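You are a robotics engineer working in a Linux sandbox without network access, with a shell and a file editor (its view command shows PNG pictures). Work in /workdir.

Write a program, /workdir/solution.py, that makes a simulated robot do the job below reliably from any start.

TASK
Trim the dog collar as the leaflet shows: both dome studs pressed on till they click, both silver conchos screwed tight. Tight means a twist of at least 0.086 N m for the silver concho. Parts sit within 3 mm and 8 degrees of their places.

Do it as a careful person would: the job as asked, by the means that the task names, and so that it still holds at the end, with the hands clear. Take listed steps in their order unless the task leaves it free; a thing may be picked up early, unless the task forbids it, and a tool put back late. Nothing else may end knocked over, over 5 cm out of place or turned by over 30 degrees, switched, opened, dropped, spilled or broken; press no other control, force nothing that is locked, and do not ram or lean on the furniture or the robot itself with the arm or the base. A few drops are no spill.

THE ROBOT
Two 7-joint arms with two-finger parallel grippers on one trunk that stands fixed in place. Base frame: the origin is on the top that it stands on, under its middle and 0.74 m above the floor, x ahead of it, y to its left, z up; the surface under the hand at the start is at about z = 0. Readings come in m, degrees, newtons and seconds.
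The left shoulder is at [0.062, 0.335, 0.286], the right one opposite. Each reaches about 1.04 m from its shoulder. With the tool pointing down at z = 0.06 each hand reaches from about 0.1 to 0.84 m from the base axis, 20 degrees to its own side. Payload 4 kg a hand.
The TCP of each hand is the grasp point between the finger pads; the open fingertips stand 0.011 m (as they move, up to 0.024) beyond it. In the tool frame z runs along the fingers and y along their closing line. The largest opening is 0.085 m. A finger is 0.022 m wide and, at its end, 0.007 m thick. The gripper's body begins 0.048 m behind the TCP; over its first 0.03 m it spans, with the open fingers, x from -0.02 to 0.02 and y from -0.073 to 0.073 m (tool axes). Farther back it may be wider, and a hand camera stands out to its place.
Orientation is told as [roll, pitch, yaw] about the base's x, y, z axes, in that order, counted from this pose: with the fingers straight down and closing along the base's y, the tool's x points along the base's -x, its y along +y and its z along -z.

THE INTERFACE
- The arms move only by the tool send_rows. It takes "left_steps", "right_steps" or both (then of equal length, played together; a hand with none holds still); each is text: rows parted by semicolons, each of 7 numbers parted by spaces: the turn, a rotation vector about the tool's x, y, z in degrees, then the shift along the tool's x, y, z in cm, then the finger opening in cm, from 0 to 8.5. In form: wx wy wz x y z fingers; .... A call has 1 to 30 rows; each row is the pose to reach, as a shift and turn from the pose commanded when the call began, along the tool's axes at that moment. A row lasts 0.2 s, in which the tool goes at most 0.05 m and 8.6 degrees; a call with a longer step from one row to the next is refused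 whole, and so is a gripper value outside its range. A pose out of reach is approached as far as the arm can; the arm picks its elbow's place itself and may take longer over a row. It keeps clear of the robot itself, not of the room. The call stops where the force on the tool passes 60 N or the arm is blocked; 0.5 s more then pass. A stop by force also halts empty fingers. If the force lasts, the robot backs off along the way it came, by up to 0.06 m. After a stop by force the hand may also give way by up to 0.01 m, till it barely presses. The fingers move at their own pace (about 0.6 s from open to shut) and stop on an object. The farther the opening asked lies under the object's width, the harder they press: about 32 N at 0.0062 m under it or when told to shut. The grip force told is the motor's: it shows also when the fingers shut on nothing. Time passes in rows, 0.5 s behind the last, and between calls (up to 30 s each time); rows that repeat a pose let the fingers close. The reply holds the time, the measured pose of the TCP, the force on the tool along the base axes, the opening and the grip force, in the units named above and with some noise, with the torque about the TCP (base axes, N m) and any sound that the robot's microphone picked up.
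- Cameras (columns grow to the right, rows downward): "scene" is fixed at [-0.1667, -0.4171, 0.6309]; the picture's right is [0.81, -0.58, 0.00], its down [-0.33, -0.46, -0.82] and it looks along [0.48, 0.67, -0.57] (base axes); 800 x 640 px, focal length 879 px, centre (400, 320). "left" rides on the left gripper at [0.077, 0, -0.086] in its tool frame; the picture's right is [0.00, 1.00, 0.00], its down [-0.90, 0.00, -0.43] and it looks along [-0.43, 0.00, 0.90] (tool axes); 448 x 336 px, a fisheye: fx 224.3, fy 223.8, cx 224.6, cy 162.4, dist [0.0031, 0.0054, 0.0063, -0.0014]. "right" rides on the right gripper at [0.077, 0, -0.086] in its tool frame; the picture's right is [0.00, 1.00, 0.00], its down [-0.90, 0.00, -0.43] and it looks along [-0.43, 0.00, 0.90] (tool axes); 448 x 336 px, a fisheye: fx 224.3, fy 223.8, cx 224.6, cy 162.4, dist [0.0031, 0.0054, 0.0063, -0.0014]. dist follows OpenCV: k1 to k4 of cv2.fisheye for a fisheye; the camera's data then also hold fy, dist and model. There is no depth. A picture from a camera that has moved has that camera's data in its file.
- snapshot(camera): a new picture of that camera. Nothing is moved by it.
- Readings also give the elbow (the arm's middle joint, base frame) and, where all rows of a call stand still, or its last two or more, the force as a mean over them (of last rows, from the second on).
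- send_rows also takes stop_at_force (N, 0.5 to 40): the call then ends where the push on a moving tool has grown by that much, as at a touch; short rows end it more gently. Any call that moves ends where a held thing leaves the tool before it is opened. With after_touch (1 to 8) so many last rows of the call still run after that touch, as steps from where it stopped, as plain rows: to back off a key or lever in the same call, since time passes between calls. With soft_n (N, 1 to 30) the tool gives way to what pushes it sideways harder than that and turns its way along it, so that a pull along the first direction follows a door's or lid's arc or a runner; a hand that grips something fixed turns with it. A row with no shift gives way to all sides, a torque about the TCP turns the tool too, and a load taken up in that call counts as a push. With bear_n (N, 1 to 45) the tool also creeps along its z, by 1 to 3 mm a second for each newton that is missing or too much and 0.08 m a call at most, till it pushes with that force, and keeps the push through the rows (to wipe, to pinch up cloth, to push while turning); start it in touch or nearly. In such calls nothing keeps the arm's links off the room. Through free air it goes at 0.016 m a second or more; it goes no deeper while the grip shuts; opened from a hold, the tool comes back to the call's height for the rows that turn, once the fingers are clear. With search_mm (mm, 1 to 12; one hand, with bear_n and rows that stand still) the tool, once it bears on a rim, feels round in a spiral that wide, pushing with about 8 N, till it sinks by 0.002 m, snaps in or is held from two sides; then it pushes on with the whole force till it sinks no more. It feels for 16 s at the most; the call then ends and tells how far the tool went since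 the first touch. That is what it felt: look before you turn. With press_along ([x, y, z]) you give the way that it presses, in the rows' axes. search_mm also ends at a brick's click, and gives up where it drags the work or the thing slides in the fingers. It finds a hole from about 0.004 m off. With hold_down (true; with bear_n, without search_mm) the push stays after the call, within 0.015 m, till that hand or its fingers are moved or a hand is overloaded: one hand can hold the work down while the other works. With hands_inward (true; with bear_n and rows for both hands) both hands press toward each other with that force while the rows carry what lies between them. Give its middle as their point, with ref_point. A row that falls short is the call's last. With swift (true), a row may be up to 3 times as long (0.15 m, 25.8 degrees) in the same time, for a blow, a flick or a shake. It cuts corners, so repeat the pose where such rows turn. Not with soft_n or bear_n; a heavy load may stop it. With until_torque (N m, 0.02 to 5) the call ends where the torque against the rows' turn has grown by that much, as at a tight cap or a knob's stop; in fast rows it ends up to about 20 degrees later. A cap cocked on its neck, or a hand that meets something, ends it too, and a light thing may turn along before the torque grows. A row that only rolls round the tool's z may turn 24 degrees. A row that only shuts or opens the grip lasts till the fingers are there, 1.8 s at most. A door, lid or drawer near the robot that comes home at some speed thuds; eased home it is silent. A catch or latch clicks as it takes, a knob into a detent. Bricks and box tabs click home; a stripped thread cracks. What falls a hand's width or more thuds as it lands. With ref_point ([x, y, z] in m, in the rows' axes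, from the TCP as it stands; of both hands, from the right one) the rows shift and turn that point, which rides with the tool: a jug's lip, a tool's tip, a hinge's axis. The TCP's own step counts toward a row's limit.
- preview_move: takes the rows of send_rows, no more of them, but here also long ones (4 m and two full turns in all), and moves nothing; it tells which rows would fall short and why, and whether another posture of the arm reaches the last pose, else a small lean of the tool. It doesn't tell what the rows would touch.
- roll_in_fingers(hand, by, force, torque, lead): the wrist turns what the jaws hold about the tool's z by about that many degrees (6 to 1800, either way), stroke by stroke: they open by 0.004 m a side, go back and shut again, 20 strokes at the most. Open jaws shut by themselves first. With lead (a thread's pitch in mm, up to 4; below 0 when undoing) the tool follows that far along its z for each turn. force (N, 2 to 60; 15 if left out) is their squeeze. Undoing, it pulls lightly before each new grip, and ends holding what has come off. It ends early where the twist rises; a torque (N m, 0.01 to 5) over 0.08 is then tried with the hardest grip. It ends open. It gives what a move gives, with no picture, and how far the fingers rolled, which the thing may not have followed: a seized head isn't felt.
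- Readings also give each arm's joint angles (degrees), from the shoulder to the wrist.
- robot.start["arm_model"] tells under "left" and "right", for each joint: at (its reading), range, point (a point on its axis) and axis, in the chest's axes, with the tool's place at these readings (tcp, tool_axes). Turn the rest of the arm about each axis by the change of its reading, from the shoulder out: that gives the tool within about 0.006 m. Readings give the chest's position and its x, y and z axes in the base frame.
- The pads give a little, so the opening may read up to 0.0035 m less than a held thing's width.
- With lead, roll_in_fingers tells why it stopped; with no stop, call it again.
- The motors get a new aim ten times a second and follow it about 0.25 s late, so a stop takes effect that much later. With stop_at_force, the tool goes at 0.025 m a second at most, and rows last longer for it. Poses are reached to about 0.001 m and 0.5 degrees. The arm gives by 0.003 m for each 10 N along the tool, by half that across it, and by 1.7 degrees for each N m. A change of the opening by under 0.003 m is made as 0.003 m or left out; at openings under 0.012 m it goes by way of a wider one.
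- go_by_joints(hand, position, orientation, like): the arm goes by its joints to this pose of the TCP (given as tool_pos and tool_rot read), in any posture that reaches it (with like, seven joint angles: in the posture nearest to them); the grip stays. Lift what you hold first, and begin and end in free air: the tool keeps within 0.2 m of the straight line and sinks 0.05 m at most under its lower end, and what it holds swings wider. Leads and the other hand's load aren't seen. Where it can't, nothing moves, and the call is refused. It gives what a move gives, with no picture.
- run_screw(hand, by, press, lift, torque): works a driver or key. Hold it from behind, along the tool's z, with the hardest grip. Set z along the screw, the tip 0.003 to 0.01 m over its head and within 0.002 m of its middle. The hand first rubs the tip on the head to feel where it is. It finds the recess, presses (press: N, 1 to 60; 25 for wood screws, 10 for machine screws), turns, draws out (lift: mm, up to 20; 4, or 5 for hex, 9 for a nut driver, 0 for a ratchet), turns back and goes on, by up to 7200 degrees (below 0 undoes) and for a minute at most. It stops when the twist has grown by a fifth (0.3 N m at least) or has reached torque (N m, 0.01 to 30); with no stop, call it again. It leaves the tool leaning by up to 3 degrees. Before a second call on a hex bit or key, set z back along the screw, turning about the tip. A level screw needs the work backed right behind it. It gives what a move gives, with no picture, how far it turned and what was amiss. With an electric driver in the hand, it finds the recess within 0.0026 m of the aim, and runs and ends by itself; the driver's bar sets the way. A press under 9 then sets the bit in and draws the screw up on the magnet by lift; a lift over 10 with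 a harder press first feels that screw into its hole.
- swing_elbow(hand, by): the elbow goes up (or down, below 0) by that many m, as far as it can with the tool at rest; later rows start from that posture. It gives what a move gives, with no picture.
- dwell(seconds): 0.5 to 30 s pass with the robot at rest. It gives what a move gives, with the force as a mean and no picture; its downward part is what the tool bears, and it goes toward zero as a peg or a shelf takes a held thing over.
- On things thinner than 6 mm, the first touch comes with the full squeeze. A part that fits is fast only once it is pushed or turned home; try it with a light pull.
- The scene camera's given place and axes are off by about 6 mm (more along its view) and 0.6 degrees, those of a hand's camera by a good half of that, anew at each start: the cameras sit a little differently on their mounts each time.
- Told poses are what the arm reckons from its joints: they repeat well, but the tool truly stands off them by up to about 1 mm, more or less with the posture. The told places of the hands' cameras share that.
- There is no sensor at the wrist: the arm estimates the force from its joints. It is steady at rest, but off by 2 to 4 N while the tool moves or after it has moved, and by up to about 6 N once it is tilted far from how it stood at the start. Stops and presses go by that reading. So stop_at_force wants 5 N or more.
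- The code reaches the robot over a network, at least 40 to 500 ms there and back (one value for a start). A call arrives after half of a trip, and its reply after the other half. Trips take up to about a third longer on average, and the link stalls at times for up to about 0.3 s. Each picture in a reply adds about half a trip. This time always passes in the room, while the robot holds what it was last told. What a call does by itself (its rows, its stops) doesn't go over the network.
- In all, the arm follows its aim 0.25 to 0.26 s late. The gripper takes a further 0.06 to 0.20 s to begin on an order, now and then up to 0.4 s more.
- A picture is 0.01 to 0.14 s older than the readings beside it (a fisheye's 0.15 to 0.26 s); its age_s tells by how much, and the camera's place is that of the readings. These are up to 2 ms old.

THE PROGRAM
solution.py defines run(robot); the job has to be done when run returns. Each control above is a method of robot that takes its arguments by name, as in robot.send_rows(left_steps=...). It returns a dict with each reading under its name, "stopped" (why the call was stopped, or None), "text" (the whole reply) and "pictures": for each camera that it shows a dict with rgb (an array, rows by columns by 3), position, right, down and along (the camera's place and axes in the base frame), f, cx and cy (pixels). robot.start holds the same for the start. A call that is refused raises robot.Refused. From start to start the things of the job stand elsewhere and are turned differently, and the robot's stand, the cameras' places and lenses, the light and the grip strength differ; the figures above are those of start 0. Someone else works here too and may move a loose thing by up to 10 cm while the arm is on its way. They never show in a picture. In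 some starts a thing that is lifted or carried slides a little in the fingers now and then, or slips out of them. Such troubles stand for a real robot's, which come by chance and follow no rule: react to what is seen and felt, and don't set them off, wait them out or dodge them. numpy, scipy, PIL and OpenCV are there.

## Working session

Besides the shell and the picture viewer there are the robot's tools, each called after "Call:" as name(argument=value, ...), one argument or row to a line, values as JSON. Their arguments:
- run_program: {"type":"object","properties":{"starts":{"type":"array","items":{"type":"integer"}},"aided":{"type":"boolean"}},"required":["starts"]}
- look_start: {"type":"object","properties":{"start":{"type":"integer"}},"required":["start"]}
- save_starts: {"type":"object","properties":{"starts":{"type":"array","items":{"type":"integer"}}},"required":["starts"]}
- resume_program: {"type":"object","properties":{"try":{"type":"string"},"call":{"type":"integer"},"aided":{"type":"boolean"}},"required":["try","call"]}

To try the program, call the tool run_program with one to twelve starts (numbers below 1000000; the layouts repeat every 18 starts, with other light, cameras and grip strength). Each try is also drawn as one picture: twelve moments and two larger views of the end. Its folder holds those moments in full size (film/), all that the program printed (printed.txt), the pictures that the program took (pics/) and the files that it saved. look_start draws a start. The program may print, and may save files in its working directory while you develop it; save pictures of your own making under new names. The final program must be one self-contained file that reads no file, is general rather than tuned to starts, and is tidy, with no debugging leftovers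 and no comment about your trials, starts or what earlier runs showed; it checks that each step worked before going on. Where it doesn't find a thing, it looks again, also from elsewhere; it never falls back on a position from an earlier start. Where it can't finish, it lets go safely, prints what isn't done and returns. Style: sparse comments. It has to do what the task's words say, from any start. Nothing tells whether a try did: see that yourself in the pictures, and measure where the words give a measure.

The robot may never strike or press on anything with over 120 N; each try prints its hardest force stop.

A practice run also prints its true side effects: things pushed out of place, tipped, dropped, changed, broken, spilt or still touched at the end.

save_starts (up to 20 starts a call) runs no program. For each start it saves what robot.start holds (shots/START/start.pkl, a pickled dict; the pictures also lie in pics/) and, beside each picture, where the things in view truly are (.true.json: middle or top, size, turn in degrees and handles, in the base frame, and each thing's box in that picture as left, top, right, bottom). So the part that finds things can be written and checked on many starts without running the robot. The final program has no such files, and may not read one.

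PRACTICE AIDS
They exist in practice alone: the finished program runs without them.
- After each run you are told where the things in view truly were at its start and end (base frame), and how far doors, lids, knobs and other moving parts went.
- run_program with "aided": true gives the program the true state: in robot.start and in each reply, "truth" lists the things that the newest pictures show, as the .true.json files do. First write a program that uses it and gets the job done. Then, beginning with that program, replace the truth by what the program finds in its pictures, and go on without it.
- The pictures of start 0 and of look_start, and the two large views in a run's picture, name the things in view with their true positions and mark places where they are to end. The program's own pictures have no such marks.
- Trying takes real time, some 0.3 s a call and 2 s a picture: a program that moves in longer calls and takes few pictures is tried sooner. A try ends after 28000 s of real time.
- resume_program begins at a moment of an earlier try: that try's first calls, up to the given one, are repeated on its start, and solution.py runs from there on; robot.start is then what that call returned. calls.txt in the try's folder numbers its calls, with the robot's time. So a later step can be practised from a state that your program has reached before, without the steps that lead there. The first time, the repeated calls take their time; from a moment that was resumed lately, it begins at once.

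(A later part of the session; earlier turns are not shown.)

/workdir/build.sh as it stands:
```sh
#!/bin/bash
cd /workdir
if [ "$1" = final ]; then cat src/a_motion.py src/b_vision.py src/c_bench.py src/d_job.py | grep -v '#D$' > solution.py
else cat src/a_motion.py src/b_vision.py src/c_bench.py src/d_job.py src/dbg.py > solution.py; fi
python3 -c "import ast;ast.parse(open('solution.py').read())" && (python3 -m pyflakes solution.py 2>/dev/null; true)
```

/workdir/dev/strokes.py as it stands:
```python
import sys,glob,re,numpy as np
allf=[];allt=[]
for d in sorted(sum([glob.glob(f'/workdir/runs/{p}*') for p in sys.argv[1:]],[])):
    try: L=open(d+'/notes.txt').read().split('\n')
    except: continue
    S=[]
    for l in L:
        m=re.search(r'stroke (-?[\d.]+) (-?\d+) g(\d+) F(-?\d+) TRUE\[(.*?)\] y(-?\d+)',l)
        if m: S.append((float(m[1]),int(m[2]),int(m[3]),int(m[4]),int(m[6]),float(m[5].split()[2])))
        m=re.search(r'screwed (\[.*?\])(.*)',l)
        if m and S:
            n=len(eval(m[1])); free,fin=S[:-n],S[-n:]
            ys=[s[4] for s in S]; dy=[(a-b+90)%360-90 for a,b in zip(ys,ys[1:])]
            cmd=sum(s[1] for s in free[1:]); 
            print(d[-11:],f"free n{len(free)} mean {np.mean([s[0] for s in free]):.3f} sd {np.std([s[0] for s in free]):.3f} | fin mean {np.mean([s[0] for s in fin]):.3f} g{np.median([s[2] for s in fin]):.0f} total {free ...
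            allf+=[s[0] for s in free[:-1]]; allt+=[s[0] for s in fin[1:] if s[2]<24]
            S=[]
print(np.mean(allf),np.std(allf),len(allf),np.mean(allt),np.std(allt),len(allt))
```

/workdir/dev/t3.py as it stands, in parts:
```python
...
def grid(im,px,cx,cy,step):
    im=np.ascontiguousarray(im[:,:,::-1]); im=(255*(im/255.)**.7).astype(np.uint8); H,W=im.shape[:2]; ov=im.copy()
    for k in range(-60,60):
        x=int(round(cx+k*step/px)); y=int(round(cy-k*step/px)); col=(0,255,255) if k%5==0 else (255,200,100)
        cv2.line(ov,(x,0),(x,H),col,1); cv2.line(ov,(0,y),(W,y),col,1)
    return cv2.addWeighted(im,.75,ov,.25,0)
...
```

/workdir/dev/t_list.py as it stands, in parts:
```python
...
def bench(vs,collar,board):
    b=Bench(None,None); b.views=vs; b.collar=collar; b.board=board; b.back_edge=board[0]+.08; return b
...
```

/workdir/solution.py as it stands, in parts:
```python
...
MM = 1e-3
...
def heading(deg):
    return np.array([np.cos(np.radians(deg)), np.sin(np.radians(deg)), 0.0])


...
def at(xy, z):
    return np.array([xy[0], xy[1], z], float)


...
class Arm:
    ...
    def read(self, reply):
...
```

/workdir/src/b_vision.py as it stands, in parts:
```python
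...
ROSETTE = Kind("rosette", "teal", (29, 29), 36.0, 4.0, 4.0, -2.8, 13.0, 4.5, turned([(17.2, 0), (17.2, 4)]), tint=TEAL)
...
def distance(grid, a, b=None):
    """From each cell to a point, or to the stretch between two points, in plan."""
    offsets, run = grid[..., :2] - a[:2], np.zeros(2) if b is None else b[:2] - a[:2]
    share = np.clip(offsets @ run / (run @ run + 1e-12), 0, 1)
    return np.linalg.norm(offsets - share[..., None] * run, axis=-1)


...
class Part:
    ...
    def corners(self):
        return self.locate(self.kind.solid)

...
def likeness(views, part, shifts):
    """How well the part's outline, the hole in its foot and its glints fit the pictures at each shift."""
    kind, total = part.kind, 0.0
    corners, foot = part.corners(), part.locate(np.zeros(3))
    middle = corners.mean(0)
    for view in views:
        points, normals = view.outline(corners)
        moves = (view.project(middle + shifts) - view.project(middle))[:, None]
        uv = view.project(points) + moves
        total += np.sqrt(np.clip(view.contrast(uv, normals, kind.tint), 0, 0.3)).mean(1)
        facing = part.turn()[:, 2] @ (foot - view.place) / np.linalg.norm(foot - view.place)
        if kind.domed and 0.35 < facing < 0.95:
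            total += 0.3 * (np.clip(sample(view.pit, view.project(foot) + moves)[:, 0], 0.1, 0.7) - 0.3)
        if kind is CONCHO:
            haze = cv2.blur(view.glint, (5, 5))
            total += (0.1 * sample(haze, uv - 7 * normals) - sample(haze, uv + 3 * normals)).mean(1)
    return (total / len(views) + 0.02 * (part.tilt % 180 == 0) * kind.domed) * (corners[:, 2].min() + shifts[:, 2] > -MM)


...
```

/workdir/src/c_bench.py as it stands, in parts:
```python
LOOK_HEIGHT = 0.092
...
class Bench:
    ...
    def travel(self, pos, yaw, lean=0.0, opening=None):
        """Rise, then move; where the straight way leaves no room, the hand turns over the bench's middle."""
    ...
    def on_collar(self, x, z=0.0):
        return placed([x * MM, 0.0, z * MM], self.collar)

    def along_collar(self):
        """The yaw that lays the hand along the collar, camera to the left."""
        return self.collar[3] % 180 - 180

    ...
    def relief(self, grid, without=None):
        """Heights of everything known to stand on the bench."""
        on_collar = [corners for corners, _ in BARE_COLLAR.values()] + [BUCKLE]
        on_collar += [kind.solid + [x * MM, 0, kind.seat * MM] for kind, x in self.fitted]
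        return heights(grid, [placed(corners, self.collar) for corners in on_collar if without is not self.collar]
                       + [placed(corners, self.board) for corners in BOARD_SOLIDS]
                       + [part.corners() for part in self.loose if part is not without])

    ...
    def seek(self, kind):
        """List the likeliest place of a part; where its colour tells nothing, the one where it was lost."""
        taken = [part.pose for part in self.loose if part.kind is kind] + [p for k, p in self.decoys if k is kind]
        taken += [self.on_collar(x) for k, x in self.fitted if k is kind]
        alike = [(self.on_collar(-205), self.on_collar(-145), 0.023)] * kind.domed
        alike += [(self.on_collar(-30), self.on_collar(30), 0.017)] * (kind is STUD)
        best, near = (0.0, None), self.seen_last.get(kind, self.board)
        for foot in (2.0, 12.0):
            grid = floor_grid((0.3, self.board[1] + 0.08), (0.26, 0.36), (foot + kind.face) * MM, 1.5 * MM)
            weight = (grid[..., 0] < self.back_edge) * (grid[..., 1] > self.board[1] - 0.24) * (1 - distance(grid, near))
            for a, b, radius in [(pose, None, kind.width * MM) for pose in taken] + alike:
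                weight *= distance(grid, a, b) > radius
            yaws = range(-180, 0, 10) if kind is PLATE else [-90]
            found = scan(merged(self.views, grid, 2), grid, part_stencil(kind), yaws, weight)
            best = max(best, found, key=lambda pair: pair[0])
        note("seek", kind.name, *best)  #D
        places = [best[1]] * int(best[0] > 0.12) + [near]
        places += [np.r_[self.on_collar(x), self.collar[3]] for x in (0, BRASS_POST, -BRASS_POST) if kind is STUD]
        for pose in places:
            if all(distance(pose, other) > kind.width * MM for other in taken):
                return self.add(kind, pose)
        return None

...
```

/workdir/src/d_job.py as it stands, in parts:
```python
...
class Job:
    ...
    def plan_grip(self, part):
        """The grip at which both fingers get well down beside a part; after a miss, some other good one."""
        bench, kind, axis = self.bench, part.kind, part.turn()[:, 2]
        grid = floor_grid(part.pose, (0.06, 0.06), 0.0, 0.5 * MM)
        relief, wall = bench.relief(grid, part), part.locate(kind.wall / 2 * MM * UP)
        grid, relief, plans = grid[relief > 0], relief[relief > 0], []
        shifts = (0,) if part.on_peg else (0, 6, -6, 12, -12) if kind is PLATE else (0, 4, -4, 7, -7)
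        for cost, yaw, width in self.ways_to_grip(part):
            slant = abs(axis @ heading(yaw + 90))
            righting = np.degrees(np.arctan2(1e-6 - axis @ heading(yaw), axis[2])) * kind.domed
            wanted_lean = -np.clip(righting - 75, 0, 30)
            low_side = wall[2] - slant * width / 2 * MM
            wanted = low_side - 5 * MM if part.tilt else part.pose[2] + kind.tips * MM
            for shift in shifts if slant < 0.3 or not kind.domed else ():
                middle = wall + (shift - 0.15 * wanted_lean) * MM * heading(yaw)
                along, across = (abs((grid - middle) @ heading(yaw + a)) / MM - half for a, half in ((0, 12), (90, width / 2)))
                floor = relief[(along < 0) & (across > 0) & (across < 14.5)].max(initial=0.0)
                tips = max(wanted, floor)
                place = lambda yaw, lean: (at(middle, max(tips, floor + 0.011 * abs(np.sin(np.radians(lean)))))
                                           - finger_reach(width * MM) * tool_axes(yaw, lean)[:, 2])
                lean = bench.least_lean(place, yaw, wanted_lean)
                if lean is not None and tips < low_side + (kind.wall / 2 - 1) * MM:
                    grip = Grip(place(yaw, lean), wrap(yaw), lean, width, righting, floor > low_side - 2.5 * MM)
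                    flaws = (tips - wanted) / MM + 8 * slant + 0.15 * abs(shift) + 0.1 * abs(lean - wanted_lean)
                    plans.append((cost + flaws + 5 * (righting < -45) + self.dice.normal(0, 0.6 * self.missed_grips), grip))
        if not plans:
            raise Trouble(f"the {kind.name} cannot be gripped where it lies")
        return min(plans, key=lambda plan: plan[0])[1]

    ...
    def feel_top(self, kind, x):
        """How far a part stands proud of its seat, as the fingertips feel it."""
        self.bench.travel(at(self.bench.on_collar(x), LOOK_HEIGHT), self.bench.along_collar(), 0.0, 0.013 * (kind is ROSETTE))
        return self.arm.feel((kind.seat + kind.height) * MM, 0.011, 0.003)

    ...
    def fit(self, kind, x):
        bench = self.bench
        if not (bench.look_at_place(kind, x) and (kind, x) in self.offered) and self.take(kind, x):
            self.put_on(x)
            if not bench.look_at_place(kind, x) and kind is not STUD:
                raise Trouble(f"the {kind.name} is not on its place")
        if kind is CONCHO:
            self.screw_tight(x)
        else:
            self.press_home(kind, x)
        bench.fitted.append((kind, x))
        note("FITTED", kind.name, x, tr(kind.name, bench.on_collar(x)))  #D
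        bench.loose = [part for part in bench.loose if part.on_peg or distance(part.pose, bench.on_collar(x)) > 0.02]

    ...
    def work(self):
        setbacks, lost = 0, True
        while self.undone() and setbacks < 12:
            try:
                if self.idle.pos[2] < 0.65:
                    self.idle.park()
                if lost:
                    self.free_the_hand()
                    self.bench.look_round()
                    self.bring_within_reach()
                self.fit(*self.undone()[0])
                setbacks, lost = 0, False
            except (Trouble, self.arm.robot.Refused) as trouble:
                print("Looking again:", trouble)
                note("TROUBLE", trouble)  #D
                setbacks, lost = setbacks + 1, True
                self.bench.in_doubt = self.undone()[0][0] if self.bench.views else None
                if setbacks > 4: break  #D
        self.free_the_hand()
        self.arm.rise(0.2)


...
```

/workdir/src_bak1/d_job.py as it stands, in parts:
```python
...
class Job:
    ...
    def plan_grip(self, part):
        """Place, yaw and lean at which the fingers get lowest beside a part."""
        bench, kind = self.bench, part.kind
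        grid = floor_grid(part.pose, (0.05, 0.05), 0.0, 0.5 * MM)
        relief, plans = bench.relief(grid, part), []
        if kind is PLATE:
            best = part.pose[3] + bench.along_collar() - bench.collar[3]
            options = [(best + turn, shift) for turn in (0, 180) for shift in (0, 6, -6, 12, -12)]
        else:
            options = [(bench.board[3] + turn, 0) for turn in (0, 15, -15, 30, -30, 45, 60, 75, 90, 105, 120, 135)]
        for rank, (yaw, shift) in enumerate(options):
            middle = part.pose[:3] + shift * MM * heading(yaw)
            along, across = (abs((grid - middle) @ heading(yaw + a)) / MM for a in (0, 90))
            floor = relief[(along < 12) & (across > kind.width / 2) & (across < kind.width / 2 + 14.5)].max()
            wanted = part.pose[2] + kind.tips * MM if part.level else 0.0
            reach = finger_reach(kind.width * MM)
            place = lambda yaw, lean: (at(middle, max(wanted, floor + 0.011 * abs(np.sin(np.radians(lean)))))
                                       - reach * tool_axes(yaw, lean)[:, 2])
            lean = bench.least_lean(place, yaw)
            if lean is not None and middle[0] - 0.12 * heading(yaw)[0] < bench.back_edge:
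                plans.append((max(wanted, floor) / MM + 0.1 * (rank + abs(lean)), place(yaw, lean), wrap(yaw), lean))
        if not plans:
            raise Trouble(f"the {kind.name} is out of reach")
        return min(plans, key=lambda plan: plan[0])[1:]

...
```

```bash
cd /workdir && python3 - <<'E'
def rep(p,a,b):
    s=open(p).read(); assert s.count(a)==1,(p,a); open(p,'w').write(s.replace(a,b))
rep('src/b_vision.py',"    return (total / len(views) + 0.02 * (part.tilt % 180 == 0) * kind.domed) * (corners[:, 2].min() + shifts[:, 2] > -MM)\n",
"    above_bench = corners[:, 2].min() + shifts[:, 2] > -MM\n    return (total / len(views) + 0.02 * (part.tilt % 180 == 0) * kind.domed) * above_bench\n")
rep('src/c_bench.py',"            weight = (grid[..., 0] < self.back_edge) * (grid[..., 1] > self.board[1] - 0.24) * (1 - distance(grid, near))\n",
"            weight = 1 - distance(grid, near)\n            weight *= (grid[..., 0] < self.back_edge) & (grid[..., 1] > self.board[1] - 0.24)\n")
rep('src/d_job.py',"""                along, across = (abs((grid - middle) @ heading(yaw + a)) / MM - half for a, half in ((0, 12), (90, width / 2)))
                floor = relief[(along < 0) & (across > 0) & (across < 14.5)].max(initial=0.0)
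""","""                along, across = (abs((grid - middle) @ heading(yaw + a)) / MM for a in (0, 90))
                floor = relief[(along < 12) & (across > width / 2) & (across < width / 2 + 14.5)].max(initial=0.0)
""")
rep('src/d_job.py',"""                    plans.append((cost + flaws + 5 * (righting < -45) + self.dice.normal(0, 0.6 * self.missed_grips), grip))
""","""                    chance = self.dice.normal(0, 0.6 * self.missed_grips)
                    plans.append((cost + flaws + 5 * (righting < -45) + chance, grip))
""")
rep('src/d_job.py',"""        self.bench.travel(at(self.bench.on_collar(x), LOOK_HEIGHT), self.bench.along_collar(), 0.0, 0.013 * (kind is ROSETTE))
""","""        bench = self.bench
        bench.travel(at(bench.on_collar(x), LOOK_HEIGHT), bench.along_collar(), 0.0, 0.013 * (kind is ROSETTE))
""")
rep('src/d_job.py',"                if setbacks > 4: break  #D\n","                if setbacks > 6: break  #D\n")
E
./build.sh final; awk 'length>120{print FNR": "length}' solution.py; ./build.sh
```

```text
(no output)
```

Call:
run_program(
  starts=[200,201,202,203,204,205,206,207],
  aided=true,
)

```text
start 200: the program ran to its end; ended at 841 s after 415 calls; force stops 0; side effects: none; picture: runs/039_start200/film.png
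truly, at the start (base frame, m): dog collar middle [0.191, 0.2, 0.006], turned 92.0 degrees; brass plate middle [0.305, 0.078, 0.018], turned -90.0 degrees; leather rosette middle [0.305, 0.273, 0.019], turned -90.0 degrees; leather rosette middle [0.305, -0.055, 0.019], turned -90.0 degrees; silver concho middle [0.305, 0.208, 0.022], turned 90.0 degrees; dome stud middle [0.305, 0.155, 0.022], turned 90.0 degrees; silver concho middle [0.305, -0.117, 0.022], turned 90.0 degrees; dome stud middle [0.305, 0.001, 0.022], turned 90.0 degrees; collar leaflet middle [0.462, 0.093, 0.133], turned -92.0 degrees; peg board middle [0.305, 0.08, 0.01], turned -90.0 degrees; maul head middle [0.32, -0.295, 0.031], turned -90.0 degrees; leather ring middle [0.23, -0.24, 0.006], turned -90.0 degrees
truly, at the end (base frame, m): dog collar middle [0.191, 0.202, 0.006], turned 89.0 degrees; brass plate middle [0.19, 0.206, 0.006], turned 89.0 degrees; leather rosette middle [0.192, 0.282, 0.006], turned -94.0 degrees; leather rosette middle [0.19, 0.13, 0.006], turned -91.0 degrees; silver concho middle [0.192, 0.281, 0.014], turned 149.0 degrees; dome stud middle [0.191, 0.232, 0.013], turned 89.0 degrees; silver concho middle [0.19, 0.129, 0.014], turned 173.0 degrees; dome stud middle [0.19, 0.178, 0.013], turned 89.0 degrees; peg board middle [0.305, 0.08, 0.01], turned -90.0 degrees; collar leaflet middle [0.462, 0.093, 0.133], turned -92.0 degrees; leather ring middle [0.16, -0.24, 0.006], turned -90.0 degrees; leather ring middle [0.23, -0.24, 0.006], turned -90.0 degrees
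The collar is trimmed.

start 201: the program ran to its end; ended at 823 s after 420 calls; force stops 0; side effects: none; picture: runs/039_start201/film.png
truly, at the start (base frame, m): dog collar middle [0.229, 0.06, 0.006], turned -83.0 degrees; brass plate middle [0.406, 0.16, 0.018], turned -84.0 degrees; leather rosette middle [0.385, 0.353, 0.019], turned -84.0 degrees; leather rosette middle [0.421, 0.027, 0.019], turned -84.0 degrees; silver concho middle [0.392, 0.289, 0.022], turned 96.0 degrees; dome stud middle [0.398, 0.236, 0.022], turned 96.0 degrees; silver concho middle [0.428, -0.034, 0.022], turned 96.0 degrees; dome stud middle [0.415, 0.083, 0.022], turned 96.0 degrees; collar leaflet middle [0.602, 0.078, 0.133], turned -91.0 degrees; peg board middle [0.406, 0.162, 0.01], turned -84.0 degrees; leather ring middle [0.33, -0.24, 0.006], turned -90.0 degrees; leather ring middle [0.26, -0.24, 0.006], turned -90.0 degrees; maul head middle [0.42, -0.295, 0.031], turned -90.0 degrees; leather ring middle [0.33, -0.31, 0.006], turned -90.0 degrees; leather ring middle [0.26, -0.31, 0.006], turned -90.0 degrees
truly, at the end (base frame, m): dog collar middle [0.229, 0.063, 0.006], turned -84.0 degrees; brass plate middle [0.23, 0.06, 0.006], turned -84.0 degrees; leather rosette middle [0.222, 0.136, 0.006], turned -66.0 degrees; leather rosette middle [0.238, -0.016, 0.006], turned -84.0 degrees; silver concho middle [0.222, 0.136, 0.014], turned 164.0 degrees; dome stud middle [0.227, 0.087, 0.013], turned 96.0 degrees; silver concho middle [0.237, -0.016, 0.014], turned 173.0 degrees; dome stud middle [0.232, 0.033, 0.013], turned 96.0 degrees; peg board middle [0.406, 0.162, 0.01], turned -84.0 degrees; collar leaflet middle [0.602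, 0.078, 0.133], turned -91.0 degrees; leather ring middle [0.26, -0.24, 0.006], turned -90.0 degrees; leather ring middle [0.33, -0.24, 0.006], turned -90.0 degrees
The collar is trimmed.

start 202: the program ran to its end; ended at 743 s after 401 calls; force stops 0; side effects: none; picture: runs/039_start202/film.png
truly, at the start (base frame, m): dog collar middle [0.221, 0.136, 0.006], turned 104.0 degrees; brass plate middle [0.405, 0.048, 0.018], turned -87.0 degrees; leather rosette middle [0.393, 0.242, 0.019], turned -87.0 degrees; leather rosette middle [0.413, -0.085, 0.019], turned -87.0 degrees; silver concho middle [0.397, 0.177, 0.022], turned 93.0 degrees; dome stud middle [0.4, 0.124, 0.022], turned 93.0 degrees; silver concho middle [0.417, -0.147, 0.022], turned 93.0 degrees; dome stud middle [0.41, -0.029, 0.022], turned 93.0 degrees; collar leaflet middle [0.602, 0.026, 0.133], turned -98.0 degrees; peg board middle [0.405, 0.05, 0.01], turned -87.0 degrees; maul head middle [0.42, -0.295, 0.031], turned -90.0 degrees; leather ring middle [0.33, -0.24, 0.006], turned -90.0 degrees; leather ring middle [0.26, -0.24, 0.006], turned -90.0 degrees; leather ring middle [0.33, -0.31, 0.006], turned -90.0 degrees; leather ring middle [0.26, -0.31, 0.006], turned -90.0 degrees; maul leaflet middle [0.619, -0.45, 0.133], turned -90.0 degrees
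truly, at the end (base frame, m): dog collar middle [0.22, 0.137, 0.006], turned 104.0 degrees; brass plate middle [0.219, 0.14, 0.006], turned 104.0 degrees; leather rosette middle [0.201, 0.214, 0.006], turned -76.0 degrees; leather rosette middle [0.237, 0.067, 0.006], turned -76.0 degrees; silver concho middle [0.2, 0.214, 0.014], turned -169.0 degrees; dome stud middle [0.212, 0.166, 0.013], turned 103.0 degrees; silver concho middle [0.237, 0.066, 0.014], turned -172.0 degrees; dome stud middle [0.225, 0.114, 0.013], turned 103.0 degrees; peg board middle [0.405, 0.05, 0.01], turned -87.0 degrees; leather ring middle [0.33, -0.24, 0.006], turned -90.0 degrees; collar leaflet middle [0.602, 0.026, 0.133], turned -98.0 degrees; leather ring middle [0.33, -0.31, 0.006], turned -90.0 degrees; maul head middle [0.42, -0.295, 0.031], turned -90.0 degrees
The collar is trimmed.

start 203: the program ran to its end; ended at 1042 s after 469 calls; force stops 0; side effects: none; picture: runs/039_start203/film.png
truly, at the start (base frame, m): dog collar middle [0.255, 0.13, 0.006], turned -96.0 degrees; brass plate middle [0.371, 0.086, 0.018], turned -90.0 degrees; leather rosette middle [0.372, 0.281, 0.019], turned -90.0 degrees; leather rosette middle [0.371, -0.047, 0.019], turned -90.0 degrees; silver concho middle [0.372, 0.216, 0.022], turned 90.0 degrees; dome stud middle [0.371, 0.163, 0.022], turned 90.0 degrees; silver concho middle [0.371, -0.109, 0.022], turned 90.0 degrees; dome stud middle [0.371, 0.009, 0.022], turned 90.0 degrees; collar leaflet middle [0.558, 0.023, 0.133], turned -88.0 degrees; peg board middle [0.371, 0.088, 0.01], turned -90.0 degrees; leather ring middle [0.33, -0.24, 0.006], turned -90.0 degrees; leather ring middle [0.26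, -0.24, 0.006], turned -90.0 degrees; maul head middle [0.42, -0.295, 0.031], turned -90.0 degrees; leather ring middle [0.33, -0.31, 0.006], turned -90.0 degrees; leather ring middle [0.26, -0.31, 0.006], turned -90.0 degrees
truly, at the end (base frame, m): dog collar middle [0.254, 0.133, 0.006], turned -98.0 degrees; brass plate middle [0.254, 0.13, 0.006], turned -98.0 degrees; leather rosette middle [0.265, 0.205, 0.006], turned -106.0 degrees; leather rosette middle [0.244, 0.055, 0.006], turned -83.0 degrees; silver concho middle [0.265, 0.205, 0.014], turned 167.0 degrees; dome stud middle [0.258, 0.157, 0.013], turned 81.0 degrees; silver concho middle [0.243, 0.055, 0.014], turned 131.0 degrees; dome stud middle [0.25, 0.103, 0.013], turned 82.0 degrees; peg board middle [0.37, 0.088, 0.01], turned -90.0 degrees; collar leaflet middle [0.558, 0.023, 0.133], turned -88.0 degrees
Looking again: the right arm fell short (stopped in row 5 (right hand): the held thing left the tool; the commanded pose is now the measured one)
The collar is trimmed.

start 204: the program ran to its end; ended at 758 s after 413 calls; force stops 0; side effects: none; picture: runs/039_start204/film.png
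truly, at the start (base frame, m): dog collar middle [0.258, 0.116, 0.006], turned 100.0 degrees; brass plate middle [0.405, 0.077, 0.018], turned -90.0 degrees; leather rosette middle [0.405, 0.272, 0.019], turned -90.0 degrees; leather rosette middle [0.405, -0.056, 0.019], turned -90.0 degrees; silver concho middle [0.405, 0.207, 0.022], turned 90.0 degrees; dome stud middle [0.405, 0.154, 0.022], turned 90.0 degrees; silver concho middle [0.405, -0.118, 0.022], turned 90.0 degrees; dome stud middle [0.405, 0.0, 0.022], turned 90.0 degrees; collar leaflet middle [0.589, 0.017, 0.133], turned -98.0 degrees; maul head middle [0.42, -0.295, 0.031], turned -90.0 degrees; peg board middle [0.405, 0.079, 0.01], turned -90.0 degrees; leather ring middle [0.33, -0.24, 0.006], turned -90.0 degrees; leather ring middle [0.26, -0.24, 0.006], turned -90.0 degrees; leather ring middle [0.33, -0.31, 0.006], turned -90.0 degrees; leather ring middle [0.26, -0.31, 0.006], turned -90.0 degrees; maul leaflet middle [0.619, -0.45, 0.133], turned -90.0 degrees
truly, at the end (base frame, m): dog collar middle [0.262, 0.116, 0.006], turned 96.0 degrees; brass plate middle [0.262, 0.119, 0.006], turned 96.0 degrees; leather rosette middle [0.253, 0.194, 0.006], turned -83.0 degrees; leather rosette middle [0.27, 0.044, 0.006], turned -84.0 degrees; silver concho middle [0.253, 0.195, 0.014], turned 175.0 degrees; dome stud middle [0.258, 0.146, 0.013], turned 96.0 degrees; silver concho middle [0.27, 0.044, 0.014], turned 176.0 degrees; dome stud middle [0.264, 0.092, 0.013], turned 96.0 degrees; peg board middle [0.405, 0.079, 0.01], turned -90.0 degrees; collar leaflet middle [0.589, 0.017, 0.133], turned -98.0 degrees; leather ring middle [0.26, -0.24, 0.006], turned -90.0 degrees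; leather ring middle [0.33, -0.24, 0.006], turned -90.0 degrees; leather ring middle [0.26, -0.31, 0.006], turned -90.0 degrees; maul head middle [0.42, -0.295, 0.031], turned -90.0 degrees; leather ring middle [0.33, -0.31, 0.006], turned -90.0 degrees
The collar is trimmed.

start 205: the program ran to its end; ended at 837 s after 443 calls; force stops 0; side effects: none; picture: runs/039_start205/film.png
truly, at the start (base frame, m): dog collar middle [0.238, 0.106, 0.006], turned 98.0 degrees; brass plate middle [0.347, 0.17, 0.018], turned -93.0 degrees; leather rosette middle [0.357, 0.365, 0.019], turned -93.0 degrees; leather rosette middle [0.341, 0.037, 0.019], turned -93.0 degrees; silver concho middle [0.353, 0.3, 0.022], turned 87.0 degrees; dome stud middle [0.351, 0.247, 0.022], turned 87.0 degrees; silver concho middle [0.338, -0.025, 0.022], turned 87.0 degrees; dome stud middle [0.343, 0.093, 0.022], turned 87.0 degrees; peg board middle [0.347, 0.172, 0.01], turned -93.0 degrees; collar leaflet middle [0.594, -0.012, 0.133], turned -89.0 degrees; leather ring middle [0.33, -0.24, 0.006], turned -90.0 degrees; leather ring middle [0.26, -0.24, 0.006], turned -90.0 degrees; maul head middle [0.42, -0.295, 0.031], turned -90.0 degrees
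truly, at the end (base frame, m): dog collar middle [0.242, 0.109, 0.006], turned 89.0 degrees; brass plate middle [0.242, 0.113, 0.006], turned 89.0 degrees; leather rosette middle [0.244, 0.188, 0.006], turned -84.0 degrees; leather rosette middle [0.241, 0.036, 0.006], turned -96.0 degrees; silver concho middle [0.244, 0.189, 0.014], turned 162.0 degrees; dome stud middle [0.243, 0.14, 0.013], turned 88.0 degrees; silver concho middle [0.241, 0.037, 0.014], turned 158.0 degrees; dome stud middle [0.242, 0.086, 0.013], turned 88.0 degrees; peg board middle [0.347, 0.172, 0.01], turned -93.0 degrees; leather ring middle [0.26, -0.24, 0.006], turned -90.0 degrees; leather ring middle [0.33, -0.24, 0.006], turned -90.0 degrees; collar leaflet middle [0.594, -0.012, 0.133], turned -89.0 degrees; leather ring middle [0.26, -0.31, 0.006], turned -90.0 degrees; leather ring middle [0.33, -0.31, 0.006], turned -90.0 degrees; maul head middle [0.42, -0.295, 0.031], turned -90.0 degrees
The collar is trimmed.

start 206: the program ran to its end; ended at 1058 s after 497 calls; force stops 0; side effects: none; picture: runs/039_start206/film.png
truly, at the start (base frame, m): dog collar middle [0.22, 0.062, 0.006], turned 124.0 degrees; brass plate middle [0.405, 0.077, 0.018], turned -90.0 degrees; leather rosette middle [0.405, 0.272, 0.019], turned -90.0 degrees; leather rosette middle [0.405, -0.056, 0.019], turned -90.0 degrees; silver concho middle [0.405, 0.207, 0.022], turned 90.0 degrees; dome stud middle [0.405, 0.154, 0.022], turned 90.0 degrees; silver concho middle [0.405, -0.118, 0.022], turned 90.0 degrees; dome stud middle [0.405, 0.0, 0.022], turned 90.0 degrees; collar leaflet middle [0.562, 0.159, 0.133], turned -89.0 degrees; peg board middle [0.405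, 0.079, 0.01], turned -90.0 degrees; maul head middle [0.42, -0.295, 0.031], turned -90.0 degrees; leather ring middle [0.33, -0.24, 0.006], turned -90.0 degrees; leather ring middle [0.26, -0.24, 0.006], turned -90.0 degrees; leather ring middle [0.33, -0.31, 0.006], turned -90.0 degrees; leather ring middle [0.26, -0.31, 0.006], turned -90.0 degrees
truly, at the end (base frame, m): dog collar middle [0.242, 0.073, 0.006], turned 114.0 degrees; brass plate middle [0.24, 0.077, 0.006], turned 114.0 degrees; leather rosette middle [0.209, 0.146, 0.006], turned -71.0 degrees; leather rosette middle [0.271, 0.007, 0.006], turned -65.0 degrees; silver concho middle [0.209, 0.146, 0.014], turned -163.0 degrees; dome stud middle [0.229, 0.101, 0.013], turned 136.0 degrees; silver concho middle [0.271, 0.007, 0.014], turned -166.0 degrees; dome stud middle [0.251, 0.052, 0.013], turned 114.0 degrees; peg board middle [0.406, 0.08, 0.01], turned -90.0 degrees; leather ring middle [0.26, -0.24, 0.006], turned -90.0 degrees; leather ring middle [0.33, -0.24, 0.006], turned -90.0 degrees; collar leaflet middle [0.562, 0.159, 0.133], turned -89.0 degrees; leather ring middle [0.26, -0.31, 0.006], turned -90.0 degrees; leather ring middle [0.33, -0.31, 0.006], turned -90.0 degrees; maul head middle [0.42, -0.295, 0.031], turned -90.0 degrees
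The collar is trimmed.

start 207: the program ran to its end; ended at 1191 s after 618 calls; force stops 0; side effects: none; picture: runs/039_start207/film.png
truly, at the start (base frame, m): dog collar middle [0.191, 0.037, 0.006], turned -112.0 degrees; brass plate middle [0.376, 0.077, 0.018], turned -92.0 degrees; leather rosette middle [0.382, 0.272, 0.019], turned -92.0 degrees; leather rosette middle [0.372, -0.056, 0.019], turned -92.0 degrees; silver concho middle [0.38, 0.207, 0.022], turned 88.0 degrees; dome stud middle [0.379, 0.154, 0.022], turned 88.0 degrees; silver concho middle [0.371, -0.118, 0.022], turned 88.0 degrees; dome stud middle [0.374, 0.0, 0.022], turned 88.0 degrees; collar leaflet middle [0.571, 0.018, 0.133], turned -90.0 degrees; peg board middle [0.376, 0.08, 0.01], turned -92.0 degrees; leather ring middle [0.33, -0.24, 0.006], turned -90.0 degrees; maul head middle [0.42, -0.295, 0.031], turned -90.0 degrees; leather ring middle [0.26, -0.24, 0.006], turned -90.0 degrees; leather ring middle [0.33, -0.31, 0.006], turned -90.0 degrees; leather ring middle [0.26, -0.31, 0.006], turned -90.0 degrees
truly, at the end (base frame, m): dog collar middle [0.182, 0.044, 0.006], turned -116.0 degrees; brass plate middle [0.18, 0.041, 0.006], turned -116.0 degrees; leather rosette middle [0.213, 0.11, 0.006], turned -118.0 degrees; leather rosette middle [0.147, -0.027, 0.006], turned -117.0 degrees; silver concho middle [0.213, 0.11, 0.014], turned -43.0 degrees; dome stud middle [0.192, 0.066, 0.013], turned 65.0 degrees; silver concho middle [0.147, -0.027, 0.014], turned 141.0 degrees; dome stud middle [0.169, 0.017, 0.013], turned 64.0 degrees; peg board middle [0.376, 0.08, 0.01], turned -92.0 degrees; collar leaflet middle [0.571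, 0.018, 0.133], turned -90.0 degrees; leather ring middle [0.26, -0.24, 0.006], turned -90.0 degrees; leather ring middle [0.33, -0.24, 0.006], turned -90.0 degrees
Looking again: the concho is not on its place
Looking again: the concho is not on its place
Looking again: the concho is not on its place
The collar is trimmed.
```

```bash
cd /workdir && python3 dev/strokes.py 039 | cut -c1-190; grep -E "concho|TROUBLE|aim" runs/039_start207/notes.txt | grep -v stroke | sed -n 9,60p | cut -c1-170; grep -h -E "slid|shift" runs/027_start1/notes.txt runs/028_start16/notes.txt | cut -c1-150
```

```text
39_start200 free n18 mean 0.017 sd 0.146 | fin mean 0.174 g18 total 2084 slipfree -8 creep [8, 7, 3, 4, 2]  -0.46
39_start200 free n18 mean 0.071 sd 0.093 | fin mean 0.182 g19 total 2078 slipfree 1 creep [12, 8, 1, 2, 3]  -0.50
39_start201 free n18 mean 0.045 sd 0.093 | fin mean 0.133 g20 total 2090 slipfree 2 creep [13, 9, 5, 5, 3, 2, 1]  -0.58
39_start201 free n18 mean 0.038 sd 0.123 | fin mean 0.152 g19 total 2082 slipfree 2 creep [14, 7, -1, 6, 5]  -0.54
39_start202 free n17 mean 0.021 sd 0.108 | fin mean 0.170 g18 total 2073 slipfree -11 creep [11, 1, 6, 2, 2]  -0.54
39_start202 free n17 mean 0.025 sd 0.066 | fin mean 0.224 g19 total 2083 slipfree 1 creep [26, 9, 4, 0, 5]  -1.02
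39_start203 free n18 mean 0.017 sd 0.093 | fin mean 0.178 g26 total 2080 slipfree 0 creep [15, 4, 4, 2, 2]  -0.72
39_start203 free n18 mean 0.036 sd 0.122 | fin mean 0.156 g25 total 2077 slipfree 1 creep [15, 2, 4, 3, 4]  -0.50
39_start204 free n18 mean 0.018 sd 0.203 | fin mean 0.095 g24 total 2083 slipfree 15 creep [17, 10, 8, 6, 2, 2]  -0.74
39_start204 free n18 mean -0.052 sd 0.159 | fin mean 0.128 g24 total 2090 slipfree 1 creep [16, 10, 4, 5, 3]  -0.54
39_start205 free n18 mean -0.046 sd 0.128 | fin mean 0.106 g19 total 2090 slipfree -5 creep [13, 7, 4, 3, 4, 0, 2, 2]  -0.71
39_start205 free n18 mean 0.053 sd 0.089 | fin mean 0.073 g19 total 2099 slipfree 13 creep [15, 17, 7, 3, 2, 1, 1, 0, 3, 3, 2, 1, 2, 1, 2]  -1.01
39_start206 free n18 mean 0.046 sd 0.076 | fin mean 0.092 g19 total 2076 slipfree 3 creep [14, 5, 3, 3, 2, 0, 0, 1, 1]  -0.66
39_start206 free n17 mean 0.010 sd 0.060 | fin mean 0.066 g19 total 2107 slipfree -6 creep [17, 8, 7, 3, 2, 2, 2, 0, 2, 2, 1, 1, 1, 6, 1, 6]  -0.54
39_start207 free n18 mean 0.039 sd 0.105 | fin mean 0.168 g19 total 2084 slipfree 5 creep [15, 8, 3, 6, 4]  -0.56
39_start207 free n18 mean 0.047 sd 0.092 | fin mean 0.154 g18 total 2082 slipfree -1 creep [13, 5, 5, 5, 3]  -0.64
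0.020111524163568775 0.11996121824182823 269 0.10228571428571429 0.12231308104989576 70
#135 v25 t229 aim 76.00 1.00 {'strap': 1.0, ('post', 76.0): 1.0} [0.22 0.86 0 -0.01]
#160 v29 t267 aim 76.00 0.99 {'strap': 0.97, ('rosette', 76.0): 1.0} [-0.73 0.05 0 -0.07]
#166 v30 t278 aim -76.00 1.00 {'strap': 0.99, ('post', -76.0): 1.0} [-0.03 0.18 0 -0.07]
#195 v34 t324 aim -76.00 1.00 {'strap': 0.99, ('rosette', -76.0): 1.0} [-0.84 -0.33 0 0.24]
#201 v35 t336 part concho 0.0366 [0.63] [158.1 -37.8 8.5 -112.7] [2.06 -4.39 0 0]
#201 v35 t336 aim 76.00 0.99 {'strap': 0.99, ('rosette', 76.0): 1.0} [0.32 0.33 0 -0.1]
#203 v36 t339 part concho 0.77 [0.98] [369.1 -116.3 17.0 -91.6] [-1.06 0.43 0 0]
#219 v38 t362 probe concho [0.17 -0.12] depth 0.80 [1.5 -2.9 6.2] ['heard: snap']
#224 v39 t370 part concho 0.95 [1.0] [155.0 -32.9 8.5 -112.8] [-1.25 0.16 0 0]
#224 v39 t370 aim 76.00 0.98 {'strap': 0.99, ('rosette', 76.0): 1.0} [-1.88 0.95 0 0.47]
#302 v39 t560 FITTED concho 76.00 TRUE[0.04 0.36 8] y144 tilt0
#304 v40 t561 part concho 0.0432 [0.56] [217.1 104.4 8.5 -112.3] [4.4 -3.88 0 0]
#304 v40 t561 aim -76.00 0.93 {'strap': 0.99, ('rosette', -76.0): 1.0} [-0.83 1.41 0 -0.06]
#306 v41 t564 part concho 0.83 [0.98] [378.8 208.4 17.0 -91.6] [-0.67 0.3 0 0]
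#324 v43 t590 probe concho [0.15 -0.04] depth -0.10 [-0.2 -2.3 6.8] ['heard: snap']
#329 v44 t599 part concho 0.84 [0.9] [209.4 110.3 8.5 -112.4] [-2.51 0.67 0 0]
#329 v44 t599 aim -76.00 0.88 {'strap': 0.98, ('rosette', -76.0): 0.73} [0.71 0.19 0 -1.1]
#329 v44 t599 TROUBLE the concho is not on its place
#352 v54 t639 place 0.0795 concho [0.0, 0.0, 0.0, 0.0]
#352 v54 t639 seek concho 0.91 [210.0 105.1 12.0 -90.0]
#354 v55 t646 part concho 0.85 [0.95] [209.3 110.3 8.5 -113.6] [-3.83 2.37 0 0]
#354 v55 t646 aim -76.00 0.87 {'strap': 0.98, ('rosette', -76.0): 0.71} [1.01 1.34 0 0.13]
#362 v59 t659 study concho 4 0.0642 0.49 [208.2 109.7 11.6 -90.0] 23 165 TRUE[0.75 -0.68 8] y67 tilt18
#386 v62 t705 part concho 0.0346 [0.57] [217.3 104.8 8.5 -113.4] [3.26 -4.53 0 0]
#386 v62 t705 aim -76.00 0.95 {'strap': 1.01, ('rosette', -76.0): 1.0} [0.32 -0.18 0 -0.04]
#394 v66 t719 study concho 4 0.24 0.35 [157.6 133.7 -0.05 -140.0] 0 0 TRUE[1.45 -1.75 0] y12 tilt0
#397 v67 t732 part concho 0.54 [0.78] [158.3 135.5 0 -140.0] [0.71 1.74 0 0]
#418 v69 t765 probe concho [-0.14 -0.3] depth -0.70 [0.3 -2.8 11.2] ['heard: snap']
#423 v70 t773 part concho 0.97 [0.98] [211.3 105.9 8.5 -113.5] [-3.08 -3.22 0 0]
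#423 v70 t773 aim -76.00 0.90 {'strap': 1.0, ('rosette', -76.0): 0.84} [-0.15 -0.37 0 -0.02]
#423 v70 t773 TROUBLE the concho is not on its place
#446 v80 t814 place 0.0795 concho [0.0, 0.0, 0.0, 0.0]
#446 v80 t814 seek concho 0.87 [213.0 105.1 12.0 -90.0]
#448 v81 t820 part concho 0.96 [0.95] [211.3 105.7 8.5 -113.6] [-1.89 -2.1 0 0]
#448 v81 t820 aim -76.00 0.92 {'strap': 1.01, ('rosette', -76.0): 0.85} [1.14 0.65 0 0.14]
#456 v85 t834 study concho 4 0.21 0.49 [209.6 105.4 11.5 -90.0] 23 203 TRUE[1.4 -0.42 7] y-12 tilt20
#478 v88 t876 part concho 0.0396 [0.48] [216.8 103.3 8.5 -113.4] [2.58 -5.18 0 0]
#478 v88 t876 aim -76.00 0.94 {'strap': 1.0, ('rosette', -76.0): 1.0} [-0.03 0.27 0 -0.09]
#486 v92 t890 study concho 4 0.26 0.35 [157.0 131.9 0.7 -178.0] 0 0 TRUE[0.01 -1.88 0] y-98 tilt0
#489 v93 t903 part concho 0.59 [0.88] [156.9 132.9 0 -178.0] [-0.09 1.05 0 0]
#507 v95 t929 probe concho [0.04 0.17] depth 0.0007 [0.4 -1.8 9] ['heard: snap']
#512 v96 t938 part concho 0.98 [1.0] [212.3 107.1 8.5 -113.5] [-1.95 -1.65 0 0]
#512 v96 t938 aim -76.00 0.91 {'strap': 1.01, ('rosette', -76.0): 0.87} [-0.09 0.17 0 0.05]
#512 v96 t938 TROUBLE the concho is not on its place
#535 v106 t979 place 0.0795 concho [0.0, 0.0, 0.0, 0.0]
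#535 v106 t979 place 0.20 concho [0.0, 0.0, 0.0, 0.0]
#535 v106 t979 seek concho 0.86 [211.5 103.6 12.0 -90.0]
#537 v107 t985 part concho 0.99 [1.0] [212.3 107.0 8.5 -113.6] [-0.86 -1.01 0 0]
#537 v107 t985 aim -76.00 0.93 {'strap': 1.0, ('rosette', -76.0): 0.89} [0.97 0.65 0 0.14]
#615 v107 t1184 FITTED concho -76.00 TRUE[-0.93 1.29 8] y-43 tilt0
#25 v8 t53 shift [10.0 -125.0 0] 0.0024 0.0078
#32 v9 t71 slid [189.4 219.7 0 89.9] 0.0018 TRUE[0.59 -4.7 -1] y90 tilt0
#27 v9 t52 shift [20.0 -130.0 0] 0.0199 0.0098
#34 v10 t68 slid [226.1 264.4 0 -81.4] 0.0200 TRUE[-1.14 1.57 -1] y-82 tilt0
```

```bash
cd /workdir && grep -E "stroke|screwed" runs/039_start206/notes.txt | sed -E 's/TRUE//; s/tilt0//g; s/\[.heard: snap.\]//' | awk 'NR%2==1 || (NR>17 && NR<40)' | cut -c1-110
```

```text
#273 v39 t505 stroke 0.03 120 g20 F4 [-1.85 -0.36 12.0] y3  ] y125  
#279 v39 t521 stroke 0.06 120 g17 F7 [-0.85 -0.36 12.0] y122  ] y125  
#285 v39 t538 stroke 0.06 120 g18 F7 [-0.85 0.64 11.0] y-119  ] y125  
#291 v39 t557 stroke 0.12 120 g18 F5 [-0.85 0.64 11.0] y1  ] y125  
#297 v39 t574 stroke -0.14 120 g18 F6 [-1.85 -0.36 10.0] y121  ] y125  
#303 v39 t591 stroke 0.18 120 g18 F6 [-1.85 0.64 10.0] y-119  ] y125  
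#309 v39 t608 stroke -0.03 120 g18 F5 [-0.85 0.64 9] y1  ] y125  
#315 v39 t625 stroke 0.07 120 g18 F5 [-1.85 0.64 9] y121  ] y125  
#321 v39 t642 stroke 0.04 120 g18 F5 [-1.85 0.64 8] y-117  ] y125  
#324 v39 t650 stroke 0.11 10 g18 F4 [-1.85 0.64 8] y-124  ] y125  
#327 v39 t656 stroke 0.13 30 g18 F5 [-1.85 0.64 8] y-138  ] y125  
#330 v39 t663 stroke 0.16 36 g21 F5 [-0.85 0.64 8] y-143  ] y125  
#333 v39 t670 stroke -0.03 42 g19 F5 [-1.85 0.64 8] y-146  ] y125  
#336 v39 t676 stroke -0.17 48 g19 F5 [-0.85 0.64 8] y-149  ] y125  
#339 v39 t684 stroke 0.02 54 g19 F5 [-0.85 -0.36 8] y-151  ] y125  
#342 v39 t690 stroke 0.23 30 g18 F5 [-1.85 -0.36 8] y-151  ] y125  
#345 v39 t698 stroke 0.23 36 g18 F6 [-1.85 -0.36 8] y-151  ] y125  
#348 v39 t704 stroke 0.09 42 g19 F5 [-1.85 -0.36 8] y-152  ] y125  
#351 v39 t712 stroke 0.17 48 g19 F7 [-0.85 0.64 8] y-153  ] y125  
#356 v39 t724 screwed [0.13, 0.16, -0.03, -0.17, 0.02, 0.23, 0.23, 0.09, 0.17] -0.66
#392 v44 t788 stroke -0.08 120 g20 F8 [-1 -0.16 12.0] y21  ] y124  
#395 v44 t796 stroke -0.04 120 g20 F7 [-1 0.84 12.0] y-105  ] y124  
#398 v44 t805 stroke 0.03 120 g17 F5 [-1 -0.16 12.0] y135  ] y124  
#401 v44 t813 stroke 0.09 120 g17 F6 [-0 -0.16 11.0] y14  ] y124  
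#404 v44 t822 stroke -0.03 120 g17 F7 [-5 -0.16 11.0] y-106  ] y123  
#407 v44 t830 stroke -0.02 120 g18 F7 [-1 -0.16 11.0] y134  ] y124  
#410 v44 t838 stroke 0.05 120 g17 F7 [-4 -1.16 11.0] y14  ] y124  
#413 v44 t847 stroke -0.12 120 g18 F8 [-1 0.84 11.0] y-106  ] y125  
#416 v44 t856 stroke 0.00 120 g17 F6 [-1 0.84 10.0] y134  ] y125  
#419 v44 t864 stroke 0.04 120 g17 F9 [-1 0.84 10.0] y14  ] y124  
#422 v44 t872 stroke 0.09 120 g18 F7 [-1 0.84 10.0] y-106  ] y125  
#428 v44 t889 stroke 0.07 120 g18 F8 [-1 0.84 9] y14  ] y124  
#434 v44 t906 stroke -0.02 120 g18 F7 [-1 0.84 9] y134  ] y124  
#440 v44 t924 stroke 0.01 120 g18 F6 [-1 0.84 8] y-105  ] y124  
#446 v44 t938 stroke 0.04 36 g18 F6 [-0 0.84 8] y-130  ] y124  
#452 v44 t952 stroke -0.18 48 g18 F4 [-1 0.84 8] y-140  ] y124  
#458 v44 t965 stroke -0.04 30 g18 F6 [-1 0.84 8] y-144  ] y124  
#464 v44 t979 stroke 0.10 42 g19 F5 [-1 0.84 8] y-146  ] y124  
#470 v44 t992 stroke 0.04 54 g19 F8 [-1 -0.16 8] y-150  ] y124  
#476 v44 t1006 stroke 0.13 36 g36 F4 [-1 -0.16 8] y-152  ] y124  
#482 v44 t1020 stroke 0.33 47 g36 F5 [1 1.84 8] y-159  ] y120  
#488 v44 t1034 stroke 0.39 29 g36 F5 [-1 0.84 8] y-166  ] y114  
```

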